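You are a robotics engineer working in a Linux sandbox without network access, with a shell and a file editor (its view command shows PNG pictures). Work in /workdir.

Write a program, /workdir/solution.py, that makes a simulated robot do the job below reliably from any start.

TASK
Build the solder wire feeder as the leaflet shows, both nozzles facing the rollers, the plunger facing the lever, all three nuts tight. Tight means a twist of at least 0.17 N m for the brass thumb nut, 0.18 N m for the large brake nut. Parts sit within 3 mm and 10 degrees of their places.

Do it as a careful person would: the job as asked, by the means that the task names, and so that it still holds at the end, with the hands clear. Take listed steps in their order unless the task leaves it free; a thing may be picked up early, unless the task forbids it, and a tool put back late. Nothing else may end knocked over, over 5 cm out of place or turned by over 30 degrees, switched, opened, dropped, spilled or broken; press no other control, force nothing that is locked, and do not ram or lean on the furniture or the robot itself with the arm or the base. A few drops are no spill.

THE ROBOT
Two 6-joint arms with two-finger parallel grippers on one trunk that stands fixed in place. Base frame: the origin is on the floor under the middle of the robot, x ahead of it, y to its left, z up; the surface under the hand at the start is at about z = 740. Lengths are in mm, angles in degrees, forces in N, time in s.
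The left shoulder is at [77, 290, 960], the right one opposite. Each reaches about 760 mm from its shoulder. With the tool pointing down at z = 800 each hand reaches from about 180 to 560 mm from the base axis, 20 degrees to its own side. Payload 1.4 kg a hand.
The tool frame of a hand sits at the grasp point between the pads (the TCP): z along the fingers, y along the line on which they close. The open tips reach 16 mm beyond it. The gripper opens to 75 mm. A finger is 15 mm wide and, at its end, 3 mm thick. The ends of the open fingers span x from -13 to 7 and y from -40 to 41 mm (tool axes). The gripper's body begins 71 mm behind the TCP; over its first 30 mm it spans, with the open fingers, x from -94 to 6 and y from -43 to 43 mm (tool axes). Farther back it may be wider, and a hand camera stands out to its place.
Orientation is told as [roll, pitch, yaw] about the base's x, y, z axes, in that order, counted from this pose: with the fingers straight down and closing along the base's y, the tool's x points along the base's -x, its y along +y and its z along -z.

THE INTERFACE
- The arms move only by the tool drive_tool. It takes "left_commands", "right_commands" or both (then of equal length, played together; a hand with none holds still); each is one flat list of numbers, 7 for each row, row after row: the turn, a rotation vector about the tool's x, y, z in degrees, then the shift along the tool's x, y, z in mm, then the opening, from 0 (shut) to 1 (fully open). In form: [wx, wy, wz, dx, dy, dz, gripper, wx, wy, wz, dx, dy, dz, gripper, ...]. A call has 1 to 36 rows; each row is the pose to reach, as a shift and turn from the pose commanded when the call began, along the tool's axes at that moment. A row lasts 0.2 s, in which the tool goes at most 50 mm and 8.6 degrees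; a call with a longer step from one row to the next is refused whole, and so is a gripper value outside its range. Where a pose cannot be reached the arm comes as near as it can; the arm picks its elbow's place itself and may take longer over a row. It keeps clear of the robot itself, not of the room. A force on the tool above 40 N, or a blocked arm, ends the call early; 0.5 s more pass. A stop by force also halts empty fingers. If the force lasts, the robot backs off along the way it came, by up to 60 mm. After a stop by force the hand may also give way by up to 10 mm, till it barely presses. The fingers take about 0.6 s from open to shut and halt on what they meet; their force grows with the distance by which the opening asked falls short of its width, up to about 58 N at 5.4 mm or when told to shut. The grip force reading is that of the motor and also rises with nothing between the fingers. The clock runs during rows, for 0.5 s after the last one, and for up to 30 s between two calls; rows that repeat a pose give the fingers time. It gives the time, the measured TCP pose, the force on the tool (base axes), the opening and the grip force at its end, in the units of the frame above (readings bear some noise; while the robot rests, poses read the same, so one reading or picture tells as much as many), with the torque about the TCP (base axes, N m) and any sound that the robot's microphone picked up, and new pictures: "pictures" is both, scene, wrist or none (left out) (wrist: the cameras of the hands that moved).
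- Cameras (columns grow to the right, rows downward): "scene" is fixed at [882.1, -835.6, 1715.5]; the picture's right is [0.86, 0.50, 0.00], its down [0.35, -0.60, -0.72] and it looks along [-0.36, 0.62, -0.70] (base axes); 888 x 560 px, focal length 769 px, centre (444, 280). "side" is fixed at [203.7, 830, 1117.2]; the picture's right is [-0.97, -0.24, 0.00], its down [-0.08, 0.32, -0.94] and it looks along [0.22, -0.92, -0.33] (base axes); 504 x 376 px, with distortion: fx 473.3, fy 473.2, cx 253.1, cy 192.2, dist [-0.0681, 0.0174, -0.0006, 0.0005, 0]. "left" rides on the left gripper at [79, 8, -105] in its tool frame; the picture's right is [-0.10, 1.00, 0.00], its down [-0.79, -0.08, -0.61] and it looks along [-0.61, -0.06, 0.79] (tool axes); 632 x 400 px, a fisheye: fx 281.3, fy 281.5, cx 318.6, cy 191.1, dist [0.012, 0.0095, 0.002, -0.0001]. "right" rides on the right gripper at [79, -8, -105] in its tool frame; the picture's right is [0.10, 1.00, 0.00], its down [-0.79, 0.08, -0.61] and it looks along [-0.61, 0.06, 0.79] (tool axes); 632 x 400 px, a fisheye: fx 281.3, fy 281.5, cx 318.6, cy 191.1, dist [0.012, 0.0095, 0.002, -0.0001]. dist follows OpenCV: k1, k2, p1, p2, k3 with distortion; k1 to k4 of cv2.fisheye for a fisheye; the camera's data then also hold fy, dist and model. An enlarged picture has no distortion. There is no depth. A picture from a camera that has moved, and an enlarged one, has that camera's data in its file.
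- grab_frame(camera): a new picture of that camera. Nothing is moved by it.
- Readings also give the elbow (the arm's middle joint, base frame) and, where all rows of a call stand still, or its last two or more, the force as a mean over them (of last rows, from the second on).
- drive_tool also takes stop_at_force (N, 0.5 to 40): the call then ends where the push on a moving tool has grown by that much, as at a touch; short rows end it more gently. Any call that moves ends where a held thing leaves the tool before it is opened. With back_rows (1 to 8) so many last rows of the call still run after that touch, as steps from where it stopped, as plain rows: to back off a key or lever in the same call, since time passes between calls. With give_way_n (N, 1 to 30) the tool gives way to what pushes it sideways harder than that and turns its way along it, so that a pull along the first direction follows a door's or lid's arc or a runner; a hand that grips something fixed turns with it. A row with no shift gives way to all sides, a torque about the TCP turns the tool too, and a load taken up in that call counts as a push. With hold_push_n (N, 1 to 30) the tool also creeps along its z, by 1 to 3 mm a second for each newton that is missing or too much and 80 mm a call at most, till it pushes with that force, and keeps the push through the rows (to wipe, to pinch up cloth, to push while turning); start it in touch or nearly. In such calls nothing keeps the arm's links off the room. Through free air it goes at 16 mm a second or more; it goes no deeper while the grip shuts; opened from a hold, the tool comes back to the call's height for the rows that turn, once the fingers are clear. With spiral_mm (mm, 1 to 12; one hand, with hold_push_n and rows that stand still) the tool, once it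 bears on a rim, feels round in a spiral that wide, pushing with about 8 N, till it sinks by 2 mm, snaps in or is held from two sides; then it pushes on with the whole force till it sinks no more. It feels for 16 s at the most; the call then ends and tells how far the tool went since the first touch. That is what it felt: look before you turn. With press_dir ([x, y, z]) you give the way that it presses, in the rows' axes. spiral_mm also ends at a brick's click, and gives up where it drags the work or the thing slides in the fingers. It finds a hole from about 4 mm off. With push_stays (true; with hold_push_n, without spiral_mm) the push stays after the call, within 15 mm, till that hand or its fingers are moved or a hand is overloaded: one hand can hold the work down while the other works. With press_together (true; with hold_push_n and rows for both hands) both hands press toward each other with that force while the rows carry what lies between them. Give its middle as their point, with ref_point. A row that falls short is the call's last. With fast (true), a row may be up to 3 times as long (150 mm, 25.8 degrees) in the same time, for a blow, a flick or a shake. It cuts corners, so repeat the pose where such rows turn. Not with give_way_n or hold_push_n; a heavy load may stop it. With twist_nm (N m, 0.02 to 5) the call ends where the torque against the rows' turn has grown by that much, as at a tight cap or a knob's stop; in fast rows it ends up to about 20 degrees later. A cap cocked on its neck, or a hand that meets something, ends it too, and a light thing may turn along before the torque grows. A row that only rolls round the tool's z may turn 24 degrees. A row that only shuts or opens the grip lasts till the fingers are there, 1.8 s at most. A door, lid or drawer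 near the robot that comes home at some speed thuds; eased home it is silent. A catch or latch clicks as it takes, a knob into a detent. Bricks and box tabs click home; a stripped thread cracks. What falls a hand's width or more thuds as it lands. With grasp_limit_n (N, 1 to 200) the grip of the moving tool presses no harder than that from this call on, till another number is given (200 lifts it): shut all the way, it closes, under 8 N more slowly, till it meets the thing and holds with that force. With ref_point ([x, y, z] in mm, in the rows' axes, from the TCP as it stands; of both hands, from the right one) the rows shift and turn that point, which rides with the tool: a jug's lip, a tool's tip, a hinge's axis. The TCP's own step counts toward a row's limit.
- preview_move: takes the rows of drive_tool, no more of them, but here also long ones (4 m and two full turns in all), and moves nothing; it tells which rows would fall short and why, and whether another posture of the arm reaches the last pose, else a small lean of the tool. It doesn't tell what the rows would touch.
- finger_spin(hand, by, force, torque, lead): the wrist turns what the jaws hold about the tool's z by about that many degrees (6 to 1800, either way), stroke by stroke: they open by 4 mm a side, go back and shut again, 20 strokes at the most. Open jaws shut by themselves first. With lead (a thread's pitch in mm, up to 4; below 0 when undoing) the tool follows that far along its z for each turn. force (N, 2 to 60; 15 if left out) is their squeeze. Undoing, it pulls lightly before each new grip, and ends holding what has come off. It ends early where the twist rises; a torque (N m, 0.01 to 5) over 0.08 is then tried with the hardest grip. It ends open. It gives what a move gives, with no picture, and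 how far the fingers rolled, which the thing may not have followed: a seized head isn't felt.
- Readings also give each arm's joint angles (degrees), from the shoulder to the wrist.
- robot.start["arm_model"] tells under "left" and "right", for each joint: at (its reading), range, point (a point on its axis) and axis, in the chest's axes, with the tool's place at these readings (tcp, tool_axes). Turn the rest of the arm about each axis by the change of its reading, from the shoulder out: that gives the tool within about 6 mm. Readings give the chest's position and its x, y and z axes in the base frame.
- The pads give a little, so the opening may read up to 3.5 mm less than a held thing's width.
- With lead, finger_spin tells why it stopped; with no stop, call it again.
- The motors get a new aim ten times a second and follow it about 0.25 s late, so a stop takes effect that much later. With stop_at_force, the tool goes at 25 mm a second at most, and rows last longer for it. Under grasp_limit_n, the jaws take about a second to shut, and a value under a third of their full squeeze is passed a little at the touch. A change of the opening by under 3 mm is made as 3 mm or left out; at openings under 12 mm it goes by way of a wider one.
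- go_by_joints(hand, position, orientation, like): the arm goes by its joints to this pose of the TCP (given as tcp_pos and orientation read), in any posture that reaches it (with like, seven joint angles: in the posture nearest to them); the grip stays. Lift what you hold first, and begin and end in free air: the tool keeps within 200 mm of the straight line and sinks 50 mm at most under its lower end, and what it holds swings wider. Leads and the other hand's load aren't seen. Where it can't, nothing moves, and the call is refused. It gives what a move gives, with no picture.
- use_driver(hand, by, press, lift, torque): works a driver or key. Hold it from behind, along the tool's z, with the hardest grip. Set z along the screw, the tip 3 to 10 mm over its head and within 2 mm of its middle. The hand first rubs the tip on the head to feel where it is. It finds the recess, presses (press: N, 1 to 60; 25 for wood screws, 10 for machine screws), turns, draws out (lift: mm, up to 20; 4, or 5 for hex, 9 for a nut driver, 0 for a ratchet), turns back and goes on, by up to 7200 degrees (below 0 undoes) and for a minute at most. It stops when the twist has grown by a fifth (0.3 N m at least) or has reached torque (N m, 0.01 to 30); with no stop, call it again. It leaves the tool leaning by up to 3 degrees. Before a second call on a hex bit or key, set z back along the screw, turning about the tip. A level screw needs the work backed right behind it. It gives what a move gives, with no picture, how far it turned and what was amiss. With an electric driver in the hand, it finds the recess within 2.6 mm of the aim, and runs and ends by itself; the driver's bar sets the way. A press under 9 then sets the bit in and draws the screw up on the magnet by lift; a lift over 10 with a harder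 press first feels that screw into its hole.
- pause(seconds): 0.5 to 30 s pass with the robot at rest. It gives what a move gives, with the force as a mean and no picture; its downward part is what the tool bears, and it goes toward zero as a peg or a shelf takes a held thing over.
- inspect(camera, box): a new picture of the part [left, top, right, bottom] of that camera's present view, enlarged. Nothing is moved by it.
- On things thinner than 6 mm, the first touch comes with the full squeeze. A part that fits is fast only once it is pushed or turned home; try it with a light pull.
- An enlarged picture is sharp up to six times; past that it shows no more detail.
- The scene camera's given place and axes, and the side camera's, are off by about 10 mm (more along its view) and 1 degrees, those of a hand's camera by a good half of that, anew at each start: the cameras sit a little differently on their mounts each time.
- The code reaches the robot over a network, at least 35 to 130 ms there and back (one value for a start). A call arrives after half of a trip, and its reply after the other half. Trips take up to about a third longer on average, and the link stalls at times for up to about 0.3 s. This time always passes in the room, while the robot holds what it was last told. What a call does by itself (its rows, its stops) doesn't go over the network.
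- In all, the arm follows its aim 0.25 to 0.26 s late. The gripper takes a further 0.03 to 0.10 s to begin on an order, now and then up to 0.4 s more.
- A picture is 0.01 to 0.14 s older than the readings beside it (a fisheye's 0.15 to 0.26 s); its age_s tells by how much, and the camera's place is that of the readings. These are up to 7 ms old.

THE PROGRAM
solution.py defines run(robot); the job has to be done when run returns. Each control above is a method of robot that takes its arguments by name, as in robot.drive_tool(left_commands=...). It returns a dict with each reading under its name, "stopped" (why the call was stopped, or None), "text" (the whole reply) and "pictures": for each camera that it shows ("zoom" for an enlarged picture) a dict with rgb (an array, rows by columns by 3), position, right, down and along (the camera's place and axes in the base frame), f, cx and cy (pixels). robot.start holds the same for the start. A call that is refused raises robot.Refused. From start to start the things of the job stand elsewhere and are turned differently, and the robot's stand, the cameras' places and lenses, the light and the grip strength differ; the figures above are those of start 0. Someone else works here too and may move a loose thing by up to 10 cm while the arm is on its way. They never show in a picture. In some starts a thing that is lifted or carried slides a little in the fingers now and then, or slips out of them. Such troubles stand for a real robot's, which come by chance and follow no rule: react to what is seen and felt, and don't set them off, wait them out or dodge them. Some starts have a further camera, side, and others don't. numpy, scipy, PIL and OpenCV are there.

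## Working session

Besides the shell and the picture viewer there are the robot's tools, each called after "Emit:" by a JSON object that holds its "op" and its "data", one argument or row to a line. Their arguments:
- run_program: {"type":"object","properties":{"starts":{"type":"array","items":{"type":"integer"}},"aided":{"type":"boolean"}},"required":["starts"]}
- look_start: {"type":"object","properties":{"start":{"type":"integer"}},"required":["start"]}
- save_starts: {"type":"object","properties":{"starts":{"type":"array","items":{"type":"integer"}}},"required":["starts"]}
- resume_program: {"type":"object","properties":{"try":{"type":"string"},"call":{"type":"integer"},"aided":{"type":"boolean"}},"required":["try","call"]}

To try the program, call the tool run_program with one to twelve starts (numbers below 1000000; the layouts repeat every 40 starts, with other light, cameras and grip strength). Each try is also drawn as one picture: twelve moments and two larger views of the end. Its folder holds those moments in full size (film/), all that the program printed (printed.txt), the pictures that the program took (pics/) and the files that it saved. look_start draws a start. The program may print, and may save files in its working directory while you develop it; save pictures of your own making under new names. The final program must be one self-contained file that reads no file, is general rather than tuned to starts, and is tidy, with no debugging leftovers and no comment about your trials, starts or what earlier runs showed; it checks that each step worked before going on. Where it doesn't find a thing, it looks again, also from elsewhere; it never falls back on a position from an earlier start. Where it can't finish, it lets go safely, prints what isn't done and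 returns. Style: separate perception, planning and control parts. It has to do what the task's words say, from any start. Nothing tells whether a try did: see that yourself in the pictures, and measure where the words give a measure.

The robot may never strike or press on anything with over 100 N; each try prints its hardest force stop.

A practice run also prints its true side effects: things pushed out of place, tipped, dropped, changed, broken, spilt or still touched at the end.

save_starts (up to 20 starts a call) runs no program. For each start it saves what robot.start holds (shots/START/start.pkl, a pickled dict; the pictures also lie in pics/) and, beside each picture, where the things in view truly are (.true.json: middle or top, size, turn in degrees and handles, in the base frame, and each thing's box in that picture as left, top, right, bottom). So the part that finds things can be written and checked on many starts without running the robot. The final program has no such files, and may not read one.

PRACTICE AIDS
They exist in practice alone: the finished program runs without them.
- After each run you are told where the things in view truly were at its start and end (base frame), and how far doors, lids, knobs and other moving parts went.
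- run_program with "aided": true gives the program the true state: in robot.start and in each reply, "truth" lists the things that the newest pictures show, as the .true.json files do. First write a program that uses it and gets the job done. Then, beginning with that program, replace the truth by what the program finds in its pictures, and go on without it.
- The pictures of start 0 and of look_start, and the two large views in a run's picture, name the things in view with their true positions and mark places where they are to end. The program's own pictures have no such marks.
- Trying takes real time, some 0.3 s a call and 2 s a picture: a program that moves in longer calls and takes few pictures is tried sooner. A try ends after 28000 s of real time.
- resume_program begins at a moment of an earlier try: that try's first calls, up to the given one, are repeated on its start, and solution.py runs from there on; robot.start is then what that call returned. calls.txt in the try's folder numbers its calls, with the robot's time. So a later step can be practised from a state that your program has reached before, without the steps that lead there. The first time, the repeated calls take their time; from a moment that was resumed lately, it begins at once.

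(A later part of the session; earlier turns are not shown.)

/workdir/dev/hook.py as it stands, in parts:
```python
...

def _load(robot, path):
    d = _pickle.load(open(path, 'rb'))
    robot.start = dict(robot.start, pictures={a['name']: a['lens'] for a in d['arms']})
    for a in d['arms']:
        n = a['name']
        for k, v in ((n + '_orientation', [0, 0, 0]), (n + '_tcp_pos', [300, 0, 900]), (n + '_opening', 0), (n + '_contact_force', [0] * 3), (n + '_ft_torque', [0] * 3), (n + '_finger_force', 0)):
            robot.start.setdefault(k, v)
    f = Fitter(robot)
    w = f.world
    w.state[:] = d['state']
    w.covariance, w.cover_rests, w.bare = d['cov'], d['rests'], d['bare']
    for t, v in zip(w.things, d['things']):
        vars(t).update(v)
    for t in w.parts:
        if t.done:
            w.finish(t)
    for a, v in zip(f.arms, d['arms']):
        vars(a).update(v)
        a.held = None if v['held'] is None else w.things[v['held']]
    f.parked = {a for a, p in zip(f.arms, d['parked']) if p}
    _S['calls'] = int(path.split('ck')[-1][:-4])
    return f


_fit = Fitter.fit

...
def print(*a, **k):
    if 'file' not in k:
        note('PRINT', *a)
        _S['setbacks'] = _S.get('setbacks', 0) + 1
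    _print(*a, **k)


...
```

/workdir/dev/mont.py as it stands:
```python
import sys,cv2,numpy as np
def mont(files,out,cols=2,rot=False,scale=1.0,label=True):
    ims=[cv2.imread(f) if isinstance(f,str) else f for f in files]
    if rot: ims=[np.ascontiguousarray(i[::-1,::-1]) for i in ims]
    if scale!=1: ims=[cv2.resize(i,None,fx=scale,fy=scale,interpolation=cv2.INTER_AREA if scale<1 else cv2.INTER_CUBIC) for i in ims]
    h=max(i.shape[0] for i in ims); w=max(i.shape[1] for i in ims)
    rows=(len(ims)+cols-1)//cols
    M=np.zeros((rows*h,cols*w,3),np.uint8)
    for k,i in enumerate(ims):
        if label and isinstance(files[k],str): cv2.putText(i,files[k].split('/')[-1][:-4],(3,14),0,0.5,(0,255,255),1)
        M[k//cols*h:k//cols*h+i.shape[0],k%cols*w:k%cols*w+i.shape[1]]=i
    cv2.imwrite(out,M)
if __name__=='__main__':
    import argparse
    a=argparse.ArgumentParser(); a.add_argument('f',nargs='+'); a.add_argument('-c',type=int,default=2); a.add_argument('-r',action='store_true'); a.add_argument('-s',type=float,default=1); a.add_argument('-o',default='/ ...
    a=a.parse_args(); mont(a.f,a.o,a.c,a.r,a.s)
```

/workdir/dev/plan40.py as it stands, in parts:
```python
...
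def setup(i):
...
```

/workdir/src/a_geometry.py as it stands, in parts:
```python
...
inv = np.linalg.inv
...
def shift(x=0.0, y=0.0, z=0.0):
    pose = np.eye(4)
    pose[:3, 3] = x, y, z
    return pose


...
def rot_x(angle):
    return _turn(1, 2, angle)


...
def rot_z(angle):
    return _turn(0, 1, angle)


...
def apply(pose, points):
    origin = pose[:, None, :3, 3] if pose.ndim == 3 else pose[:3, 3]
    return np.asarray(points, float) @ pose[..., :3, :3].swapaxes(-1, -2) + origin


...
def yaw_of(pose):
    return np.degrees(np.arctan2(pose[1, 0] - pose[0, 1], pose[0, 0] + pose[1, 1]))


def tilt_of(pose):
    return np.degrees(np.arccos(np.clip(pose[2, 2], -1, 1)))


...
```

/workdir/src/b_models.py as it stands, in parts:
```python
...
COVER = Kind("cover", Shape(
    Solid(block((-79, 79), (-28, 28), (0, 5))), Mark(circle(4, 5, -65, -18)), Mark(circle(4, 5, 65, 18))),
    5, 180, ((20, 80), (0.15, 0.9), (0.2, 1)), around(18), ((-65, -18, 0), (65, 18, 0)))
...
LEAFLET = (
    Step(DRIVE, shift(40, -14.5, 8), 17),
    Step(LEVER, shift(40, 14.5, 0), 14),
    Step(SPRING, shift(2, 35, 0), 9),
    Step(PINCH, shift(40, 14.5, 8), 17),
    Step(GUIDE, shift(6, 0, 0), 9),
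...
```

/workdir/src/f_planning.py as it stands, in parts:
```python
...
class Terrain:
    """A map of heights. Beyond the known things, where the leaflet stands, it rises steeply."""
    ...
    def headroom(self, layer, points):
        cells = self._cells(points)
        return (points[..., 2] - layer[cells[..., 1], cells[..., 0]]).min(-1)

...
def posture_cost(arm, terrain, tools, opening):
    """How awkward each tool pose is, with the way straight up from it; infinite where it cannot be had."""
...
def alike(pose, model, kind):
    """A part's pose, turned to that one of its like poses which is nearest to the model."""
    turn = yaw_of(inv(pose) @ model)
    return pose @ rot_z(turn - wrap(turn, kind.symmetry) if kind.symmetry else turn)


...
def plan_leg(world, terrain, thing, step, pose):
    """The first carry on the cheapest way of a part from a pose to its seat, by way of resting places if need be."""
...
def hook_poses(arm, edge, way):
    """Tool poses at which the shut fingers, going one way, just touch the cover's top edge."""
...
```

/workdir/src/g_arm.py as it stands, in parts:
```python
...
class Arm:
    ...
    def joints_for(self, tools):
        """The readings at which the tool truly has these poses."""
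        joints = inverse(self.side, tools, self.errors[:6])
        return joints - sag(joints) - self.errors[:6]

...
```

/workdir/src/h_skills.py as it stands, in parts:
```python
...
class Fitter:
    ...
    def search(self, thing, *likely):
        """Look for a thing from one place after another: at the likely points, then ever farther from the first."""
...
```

View /workdir/dev/m.png

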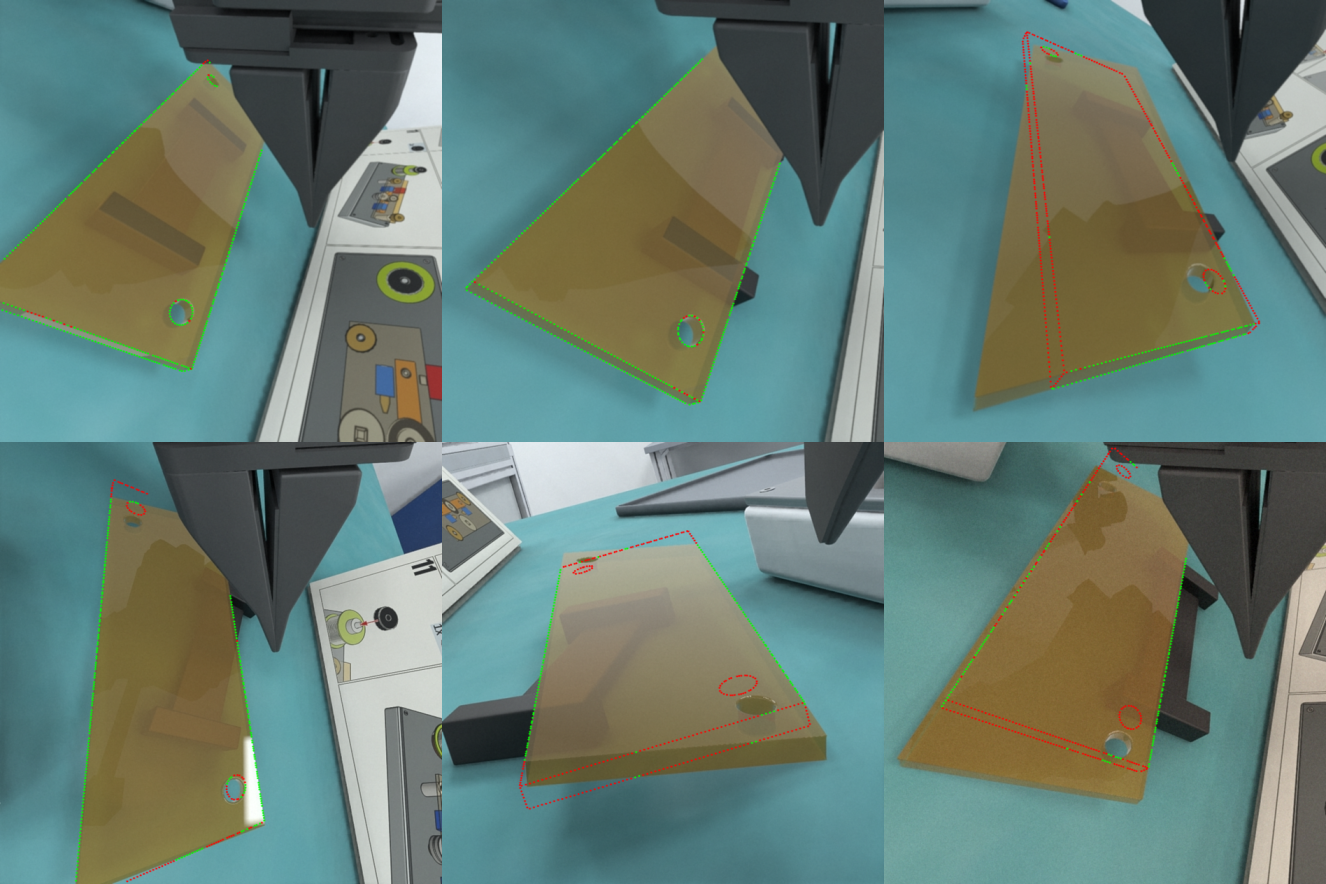

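```bash
cd /workdir/dev; cat > t5.py <<'EOF'
from plan40 import *
def pulled(pose,d):
    if d<20: return pose@shift(y=-d)
    if d>48: return pose@shift(y=-d,z=-12)
    a=np.degrees(np.arcsin(12/(d+8)))
    return pose@shift(y=-20)@rot_x(a)@shift(y=20-d)
for i in (16,7,22,8,2,1,21,23,38,3,26):
    w=setup(i); th=[p for p in w.parts if p.kind is COVER][0]; step=LEAFLET[8]
    for p,s in zip(w.parts[:8],LEAFLET): p.seat=s.seat
    pose=alike(w.pose(th),rot_z(-90),COVER); H=w.pose(w.housing)
    ter=Terrain(w,th); line=f'{i}: '
    for d in (0,14,24,32,42,52,70,90):
        o=pulled(pose,d)
        free=ter.headroom(ter.tight,apply(o,COVER.shape.samples[:,:3]))>-8
        l=plan_leg(w,ter,th,step,o)
        line+=f' d{d}:'+('' if free else 'X')+(f'{l.cost:.1f}{l.arm.name[0]}{"" if l.final else ">"}' if l else '-')
    print(line)
EOF
python3 t5.py
```

```text
16:  d0:- d14:- d24:- d32:- d42:- d52:X- d70:X4.2l d90:X3.8l
7:  d0:- d14:- d24:X- d32:X- d42:X- d52:X- d70:X- d90:X-
22:  d0:- d14:- d24:- d32:- d42:- d52:X- d70:- d90:7.9l
8:  d0:4.8r d14:4.3r d24:- d32:- d42:- d52:X4.2r d70:4.0r d90:X-
2:  d0:- d14:- d24:- d32:- d42:- d52:X- d70:X- d90:X-
1:  d0:6.1r> d14:6.0r> d24:- d32:- d42:- d52:X5.8r d70:3.9l d90:X3.0l
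21:  d0:- d14:- d24:- d32:- d42:- d52:X- d70:X- d90:X3.8l
23:  d0:- d14:- d24:- d32:- d42:- d52:X- d70:X3.7r d90:X3.2r
38:  d0:- d14:- d24:- d32:- d42:- d52:X7.3l> d70:X- d90:X-
3:  d0:4.3r d14:3.9r d24:- d32:- d42:- d52:X3.8r d70:X3.7r d90:X4.2r
26:  d0:4.1l d14:3.7l d24:- d32:- d42:4.1l d52:X- d70:X4.4r d90:X3.4r
```

```bash
cd /workdir/dev; cat common.py; cat > ck.py <<'EOF'
from common import *
import types
def load(d,call=None):
    src=open('/workdir/dev/hook.py').read(); g=globals(); g['_pickle']=pickle; g['_S']={}
    exec(src[src.index('def _load'):src.index('_fit = Fitter')],g)
    return _load(types.SimpleNamespace(start={}),f'/workdir/runs/{d}/ck{call}.pkl')
def at_step(d,k):
    import re
    return load(d,re.search(rf'step {k} .* checkpoint (\d+)',open(f'/workdir/runs/{d}/log.txt').read())[1])
EOF
cat > t5.py <<'EOF'
from ck import *
for s in (142,127,122,136,158):
    f=at_step(f'025_start{s}',8); w=f.world; th=w.parts[8]; step=LEAFLET[8]
    pose=alike(w.pose(th),rot_z(-90),COVER); ter=Terrain(w,th); cr=Terrain(w)
    print(s,pose[:3,3],yaw_of(pose),(inv(w.cover_rests)@pose)[:3,3],[a.errors[:6] for a in w.arms])
    for end in (1,-1):
        line=''
        for x in (57,63,70):
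            before=apply(pose,(x*end,28,5))
            for arm in w.arms:
                tools=hook_poses(arm,before,-pose[:3,1]); st=shift(*8*pose[:3,1])@tools
                c=posture_cost(arm,cr,st,0); k=c.argmin()
                if np.isfinite(c[k]): line+=f' x{x}{arm.name[0]}:{c[k]:.1f}/t{180-tilt_of(st[k]):.0f}/q{arm.joints_for(st[k])[2]:.0f}'
        legs=[plan_leg(w,ter,th,step,pose@shift(-42*end)@rot_z(-a*end)@shift(42*end)) for a in (10,15,20,25,30)]
        print('   end',end,line,'| legs',[l and round(float(l.cost),1) for l in legs])
EOF
python3 t5.py; cd ..; grep -h " sight [A-Z_]* s=" runs/02[45]_start*/log.txt | grep -v BASE | sed -E 's/.* sight ([A-Z_]+) s=([0-9.]+).*/\1 \2/' | python3 -c "
import sys,collections,numpy as np
D=collections.defaultdict(list)
for l in sys.stdin: a,b=l.split(); D[a].append(float(b))
for k,v in D.items(): v=np.array(v); v=v[v>0.6]; print(k,len(v),np.percentile(v,[0,5,20,50]).round(2))"
```

```text
import sys,glob,pickle,os,time
sys.path.insert(0,'/workdir/dev')
for _f in sorted(glob.glob('/workdir/src/*.py')): exec(compile(open(_f).read(),_f,'exec'))
from mont import mont
from scipy.optimize import least_squares
from plot import panel,grid
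np.set_printoptions(suppress=True,linewidth=200,precision=2)
def campose(p): return make_pose(np.c_[p['right'],p['down'],p['along']],p['position'])
def draw(pic,items,scale=1,blockers=()):
    im=cv2.resize(np.ascontiguousarray(pic.rgb[:,:,::-1]),None,fx=scale,fy=scale,interpolation=cv2.INTER_CUBIC)
    for shape,pose in items:
        o=Outline(pic,shape,pose,blockers)
        if not len(o): continue
        o.match(1.2); m=o.misfit(pose)
        for u,e,t in zip(o.pixels,m,o.trust):
            cv2.circle(im,tuple(np.round(((u+.5)*scale-.5)*8).astype(int).tolist()),6,(0,255,0) if abs(e)<1 and t>.2 else (0,0,255),-1,cv2.LINE_AA,3)
    return im
import lib0
def loadlog(d):
    L=pickle.load(open(f'/workdir/runs/{d}/log.pkl','rb'))
    return {t:(r['pictures']['zoom'],l,c) for t,c,r,l in L if 'zoom' in r.get('pictures',{})}
def bundle(views,shape,gauge=None,prior=0.5,show=True):
    """views: (pics,pose,blockers[,doubt]); solves per-piece shift and extents."""
    n=shape.piece.max()+1; A=[];b=[];w=[]
    lo=np.array([shape.samples[shape.piece==k,:3].min(0) if (shape.piece==k).any() else np.zeros(3) for k in range(n)]); hi=np.array([shape.samples[shape.piece==k,:3].max(0) if (shape.piece==k).any() else np.zeros(3) for k in range(n)])
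    N=7*n+6*len(views); pcs=[]; S=np.full(N,1e-4); S[:7*n]=1/prior**2
    for i,v in enumerate(views):
        pics,pose,bl=v[:3]
        if len(v)>3: S[7*n+6*i:7*n+6*i+6]=1/np.square(v[3])
        for p in pics:
            o=Outline(p,shape,pose,bl,2.5)
            if len(o)<4: continue
            sp=max(1.2,0.3*p.f/np.median(apply(pose,o.points)[:,2])); o.match(sp); J=o.slopes(pose); k=shape.piece[o.index]
            rel=(o.points-(lo+hi)[k]/2)/np.maximum((hi-lo)[k]/2,1e-3); M=np.zeros((len(o),N)); M[:,7*n+6*i:7*n+6*i+6]=J
            rnd=(abs((hi-lo)[k,0]-(hi-lo)[k,1])<.1); top=(rel[:,2]>.999)&rnd
            rad=(J[:,:2]*rel[:,:2]).sum(1)
            cols=np.c_[J[:,0],J[:,1],np.where(rnd,rad*~top,J[:,0]*rel[:,0]),np.where(rnd,top*rad/np.maximum(norm(rel[:,:2],axis=1),.1),J[:,1]*rel[:,1]),J[:,2]*(1-rel[:,2])/2,J[:,2]*(1+rel[:,2])/2,0*rad]
            for c in range(7): M[np.arange(len(o)),7*k+c]=cols[:,c]
            A.append(M); b.append(o.misfit(pose)); w.append(o.trust); pcs.append(k)
    A=np.vstack(A); b=np.concatenate(b); w=np.concatenate(w); pcs=np.concatenate(pcs); x=np.zeros(N)
    for k,c in (gauge or []): S[7*k+c]=1e6
    for s in (3,2,1.5,1,.7,.6,.6,.6):
        W=w/(1+((b-A@x)/s)**2)**1.5; x=np.linalg.solve(A.T@(A*W[:,None])+np.diag(S),A.T@(W*b))
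    r=b-A@x
    if show:
        print('piece centre | half | z | dx dy d(r|hx) d(rtop|hy) dz0 dz1 | n inl')
        for k in range(n):
            if (pcs==k).any(): print(k,((lo+hi)/2)[k,:2],((hi-lo)/2)[k,:2],lo[k,2].round(2),hi[k,2].round(2),'|',x[7*k:7*k+6],(pcs==k).sum(),np.mean(((abs(r)<1)&(w>.2))[pcs==k]).round(2))
    return x[7*n:].reshape(-1,6)
142 [673.7  -68.36 753.12] -72.70692053564433 [-0.9   2.03  0.57] [array([-1.28, -0.32, -0.14, -2.17, -1.02,  0.37]), array([ 0.9 , -0.18, -0.69, -2.9 ,  1.92,  0.93])]
   end 1  x57r:0.7/t50/q42 x63r:0.9/t50/q42 x70r:0.9/t50/q41 | legs [None, None, None, 5.1, 4.1]
   end -1  x57l:0.3/t54/q47 x57r:0.9/t50/q36 x63l:0.2/t54/q50 x63r:1.0/t50/q35 x70l:0.2/t50/q52 x70r:1.2/t50/q34 | legs [None, None, None, None, None]
127 [694.02 113.81 752.13] -98.42425258247654 [10.82 -1.55 -0.22] [array([-1.57, -0.06, -0.14,  0.92,  0.91,  1.92]), array([ 1.59, -0.12, -0.79, -2.3 ,  0.34, -0.31])]
   end 1  | legs [None, None, None, None, None]
   end -1  x57l:0.9/t50/q41 x63l:0.9/t50/q41 x70l:0.9/t50/q41 | legs [None, None, 6.1, 4.5, 3.8]
122 [674.97 -77.05 751.67] -85.38202078924955 [0.07 0.11 0.01] [array([ 0.94, -0.08, -0.46, -1.4 ,  0.46, -1.44]), array([-0.14, -0.35,  0.21,  0.15,  1.97, -0.59])]
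   end 1  x57r:0.7/t46/q47 x63r:0.7/t46/q48 x70r:0.6/t46/q49 | legs [None, 4.8, 4.2, 3.6, 3.3]
   end -1  x57r:2.0/t50/q31 x70l:1.5/t50/q33 | legs [None, None, None, None, None]
136 [659.24 -14.28 751.94] -83.1929729836712 [-0.63  2.53  0.2 ] [array([ 0.69, -0.34,  0.06,  0.32,  0.12, -3.94]), array([-0.21, -0.15,  0.26,  1.4 ,  1.59,  2.44])]
   end 1  x57r:0.9/t46/q42 x63r:0.8/t46/q44 x70r:0.8/t46/q45 | legs [None, 5.1, 4.2, 3.8, 4.0]
   end -1  x63l:1.8/t46/q33 x70l:1.2/t46/q37 | legs [4.3, 3.7, 3.4, 3.3, 3.3]
158 [659.37 -89.2  750.18] -78.3513728231619 [ 0.24 -0.16  0.04] [array([-0.23,  0.01, -0.47, -0.97,  1.69, -1.32]), array([ 0.08, -0.23, -0.6 , -2.12, -1.09,  2.56])]
   end 1  x57r:0.6/t46/q54 x63r:0.6/t46/q54 x70r:0.6/t46/q54 | legs [None, None, 4.5, 3.7, 3.3]
   end -1  x57r:0.7/t46/q45 x70r:0.8/t46/q43 | legs [None, 7.1, 6.8, 6.8, 6.7]
DRIVE 52 [0.88 0.92 0.92 0.93]
LEVER 48 [0.83 0.89 0.94 0.96]
SPRING 68 [0.74 0.85 0.87 0.9 ]
PINCH 52 [0.92 0.98 0.99 0.99]
GUIDE 126 [0.74 0.87 0.91 0.94]
SLEEVE 96 [0.81 0.87 0.93 0.97]
COVER 70 [0.61 0.78 0.93 0.96]
BRASS_NUT 66 [0.88 0.92 0.94 0.95]
DISC 32 [0.99 0.99 1.   1.  ]
SPOOL 32 [0.95 0.95 0.96 0.97]
COLLAR 32 [0.92 0.96 0.98 0.99]
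BRAKE_NUT 32 [0.79 0.81 0.85 0.89]
```

```bash
cd /workdir; grep "found cover\|found housing" runs/025_start142/log.txt | cut -c1-120 | head -6; for s in 121 122 127 128 136 141 143 158 139 123 140; do echo -n "$s: "; grep "found cover" runs/025_start$s/log.txt | head -1 | cut -c1-120; done; grep -h "checkpoint" runs/025_start142/log.txt | head -1
```

```text
[5 8s 20r] found housing [433.84  80.96 772.79] 0.93 728 758
[52 110s 214r] found cover [675.33 -66.87 752.74] 0.97 485 501
[303 518s 946r] found cover [672.29 -73.91 751.52] 0.96 409 428
[308 527s 960r] found cover [672.08 -73.63 751.31] 0.94 406 430
[313 536s 975r] found cover [672.11 -73.78 751.25] 0.94 405 430
[318 544s 988r] found cover [672.29 -74.37 750.89] 0.94 404 429
121: [55 110s 216r] found cover [593.07  34.39 752.15] 1.00 433 435
122: [50 107s 206r] found cover [675.11 -77.11 751.56] 0.97 438 452
127: [51 108s 216r] found cover [690.73 103.42 752.44] 0.98 441 460
128: [56 109s 212r] found cover [667.4   -7.1  749.83] 0.98 425 433
136: [51 109s 215r] found cover [661.68 -13.34 751.66] 0.97 468 483
141: [56 112s 237r] found cover [684.52 103.91 753.16] 0.98 449 456
143: [53 109s 211r] found cover [639.83 -93.08 749.68] 0.97 440 455
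158: [59 116s 240r] found cover [659.37 -89.53 749.55] 0.96 465 485
139: [54 112s 224r] found cover [593.33 111.33 751.81] 0.99 513 519
123: [52 110s 218r] found cover [642.05 -59.28 751.9 ] 0.99 467 474
140: [55 107s 213r] found cover [614.35 -51.39 749.41] 0.97 457 469
[52 110s 215r] ===== step 0 drive roller checkpoint 52
```

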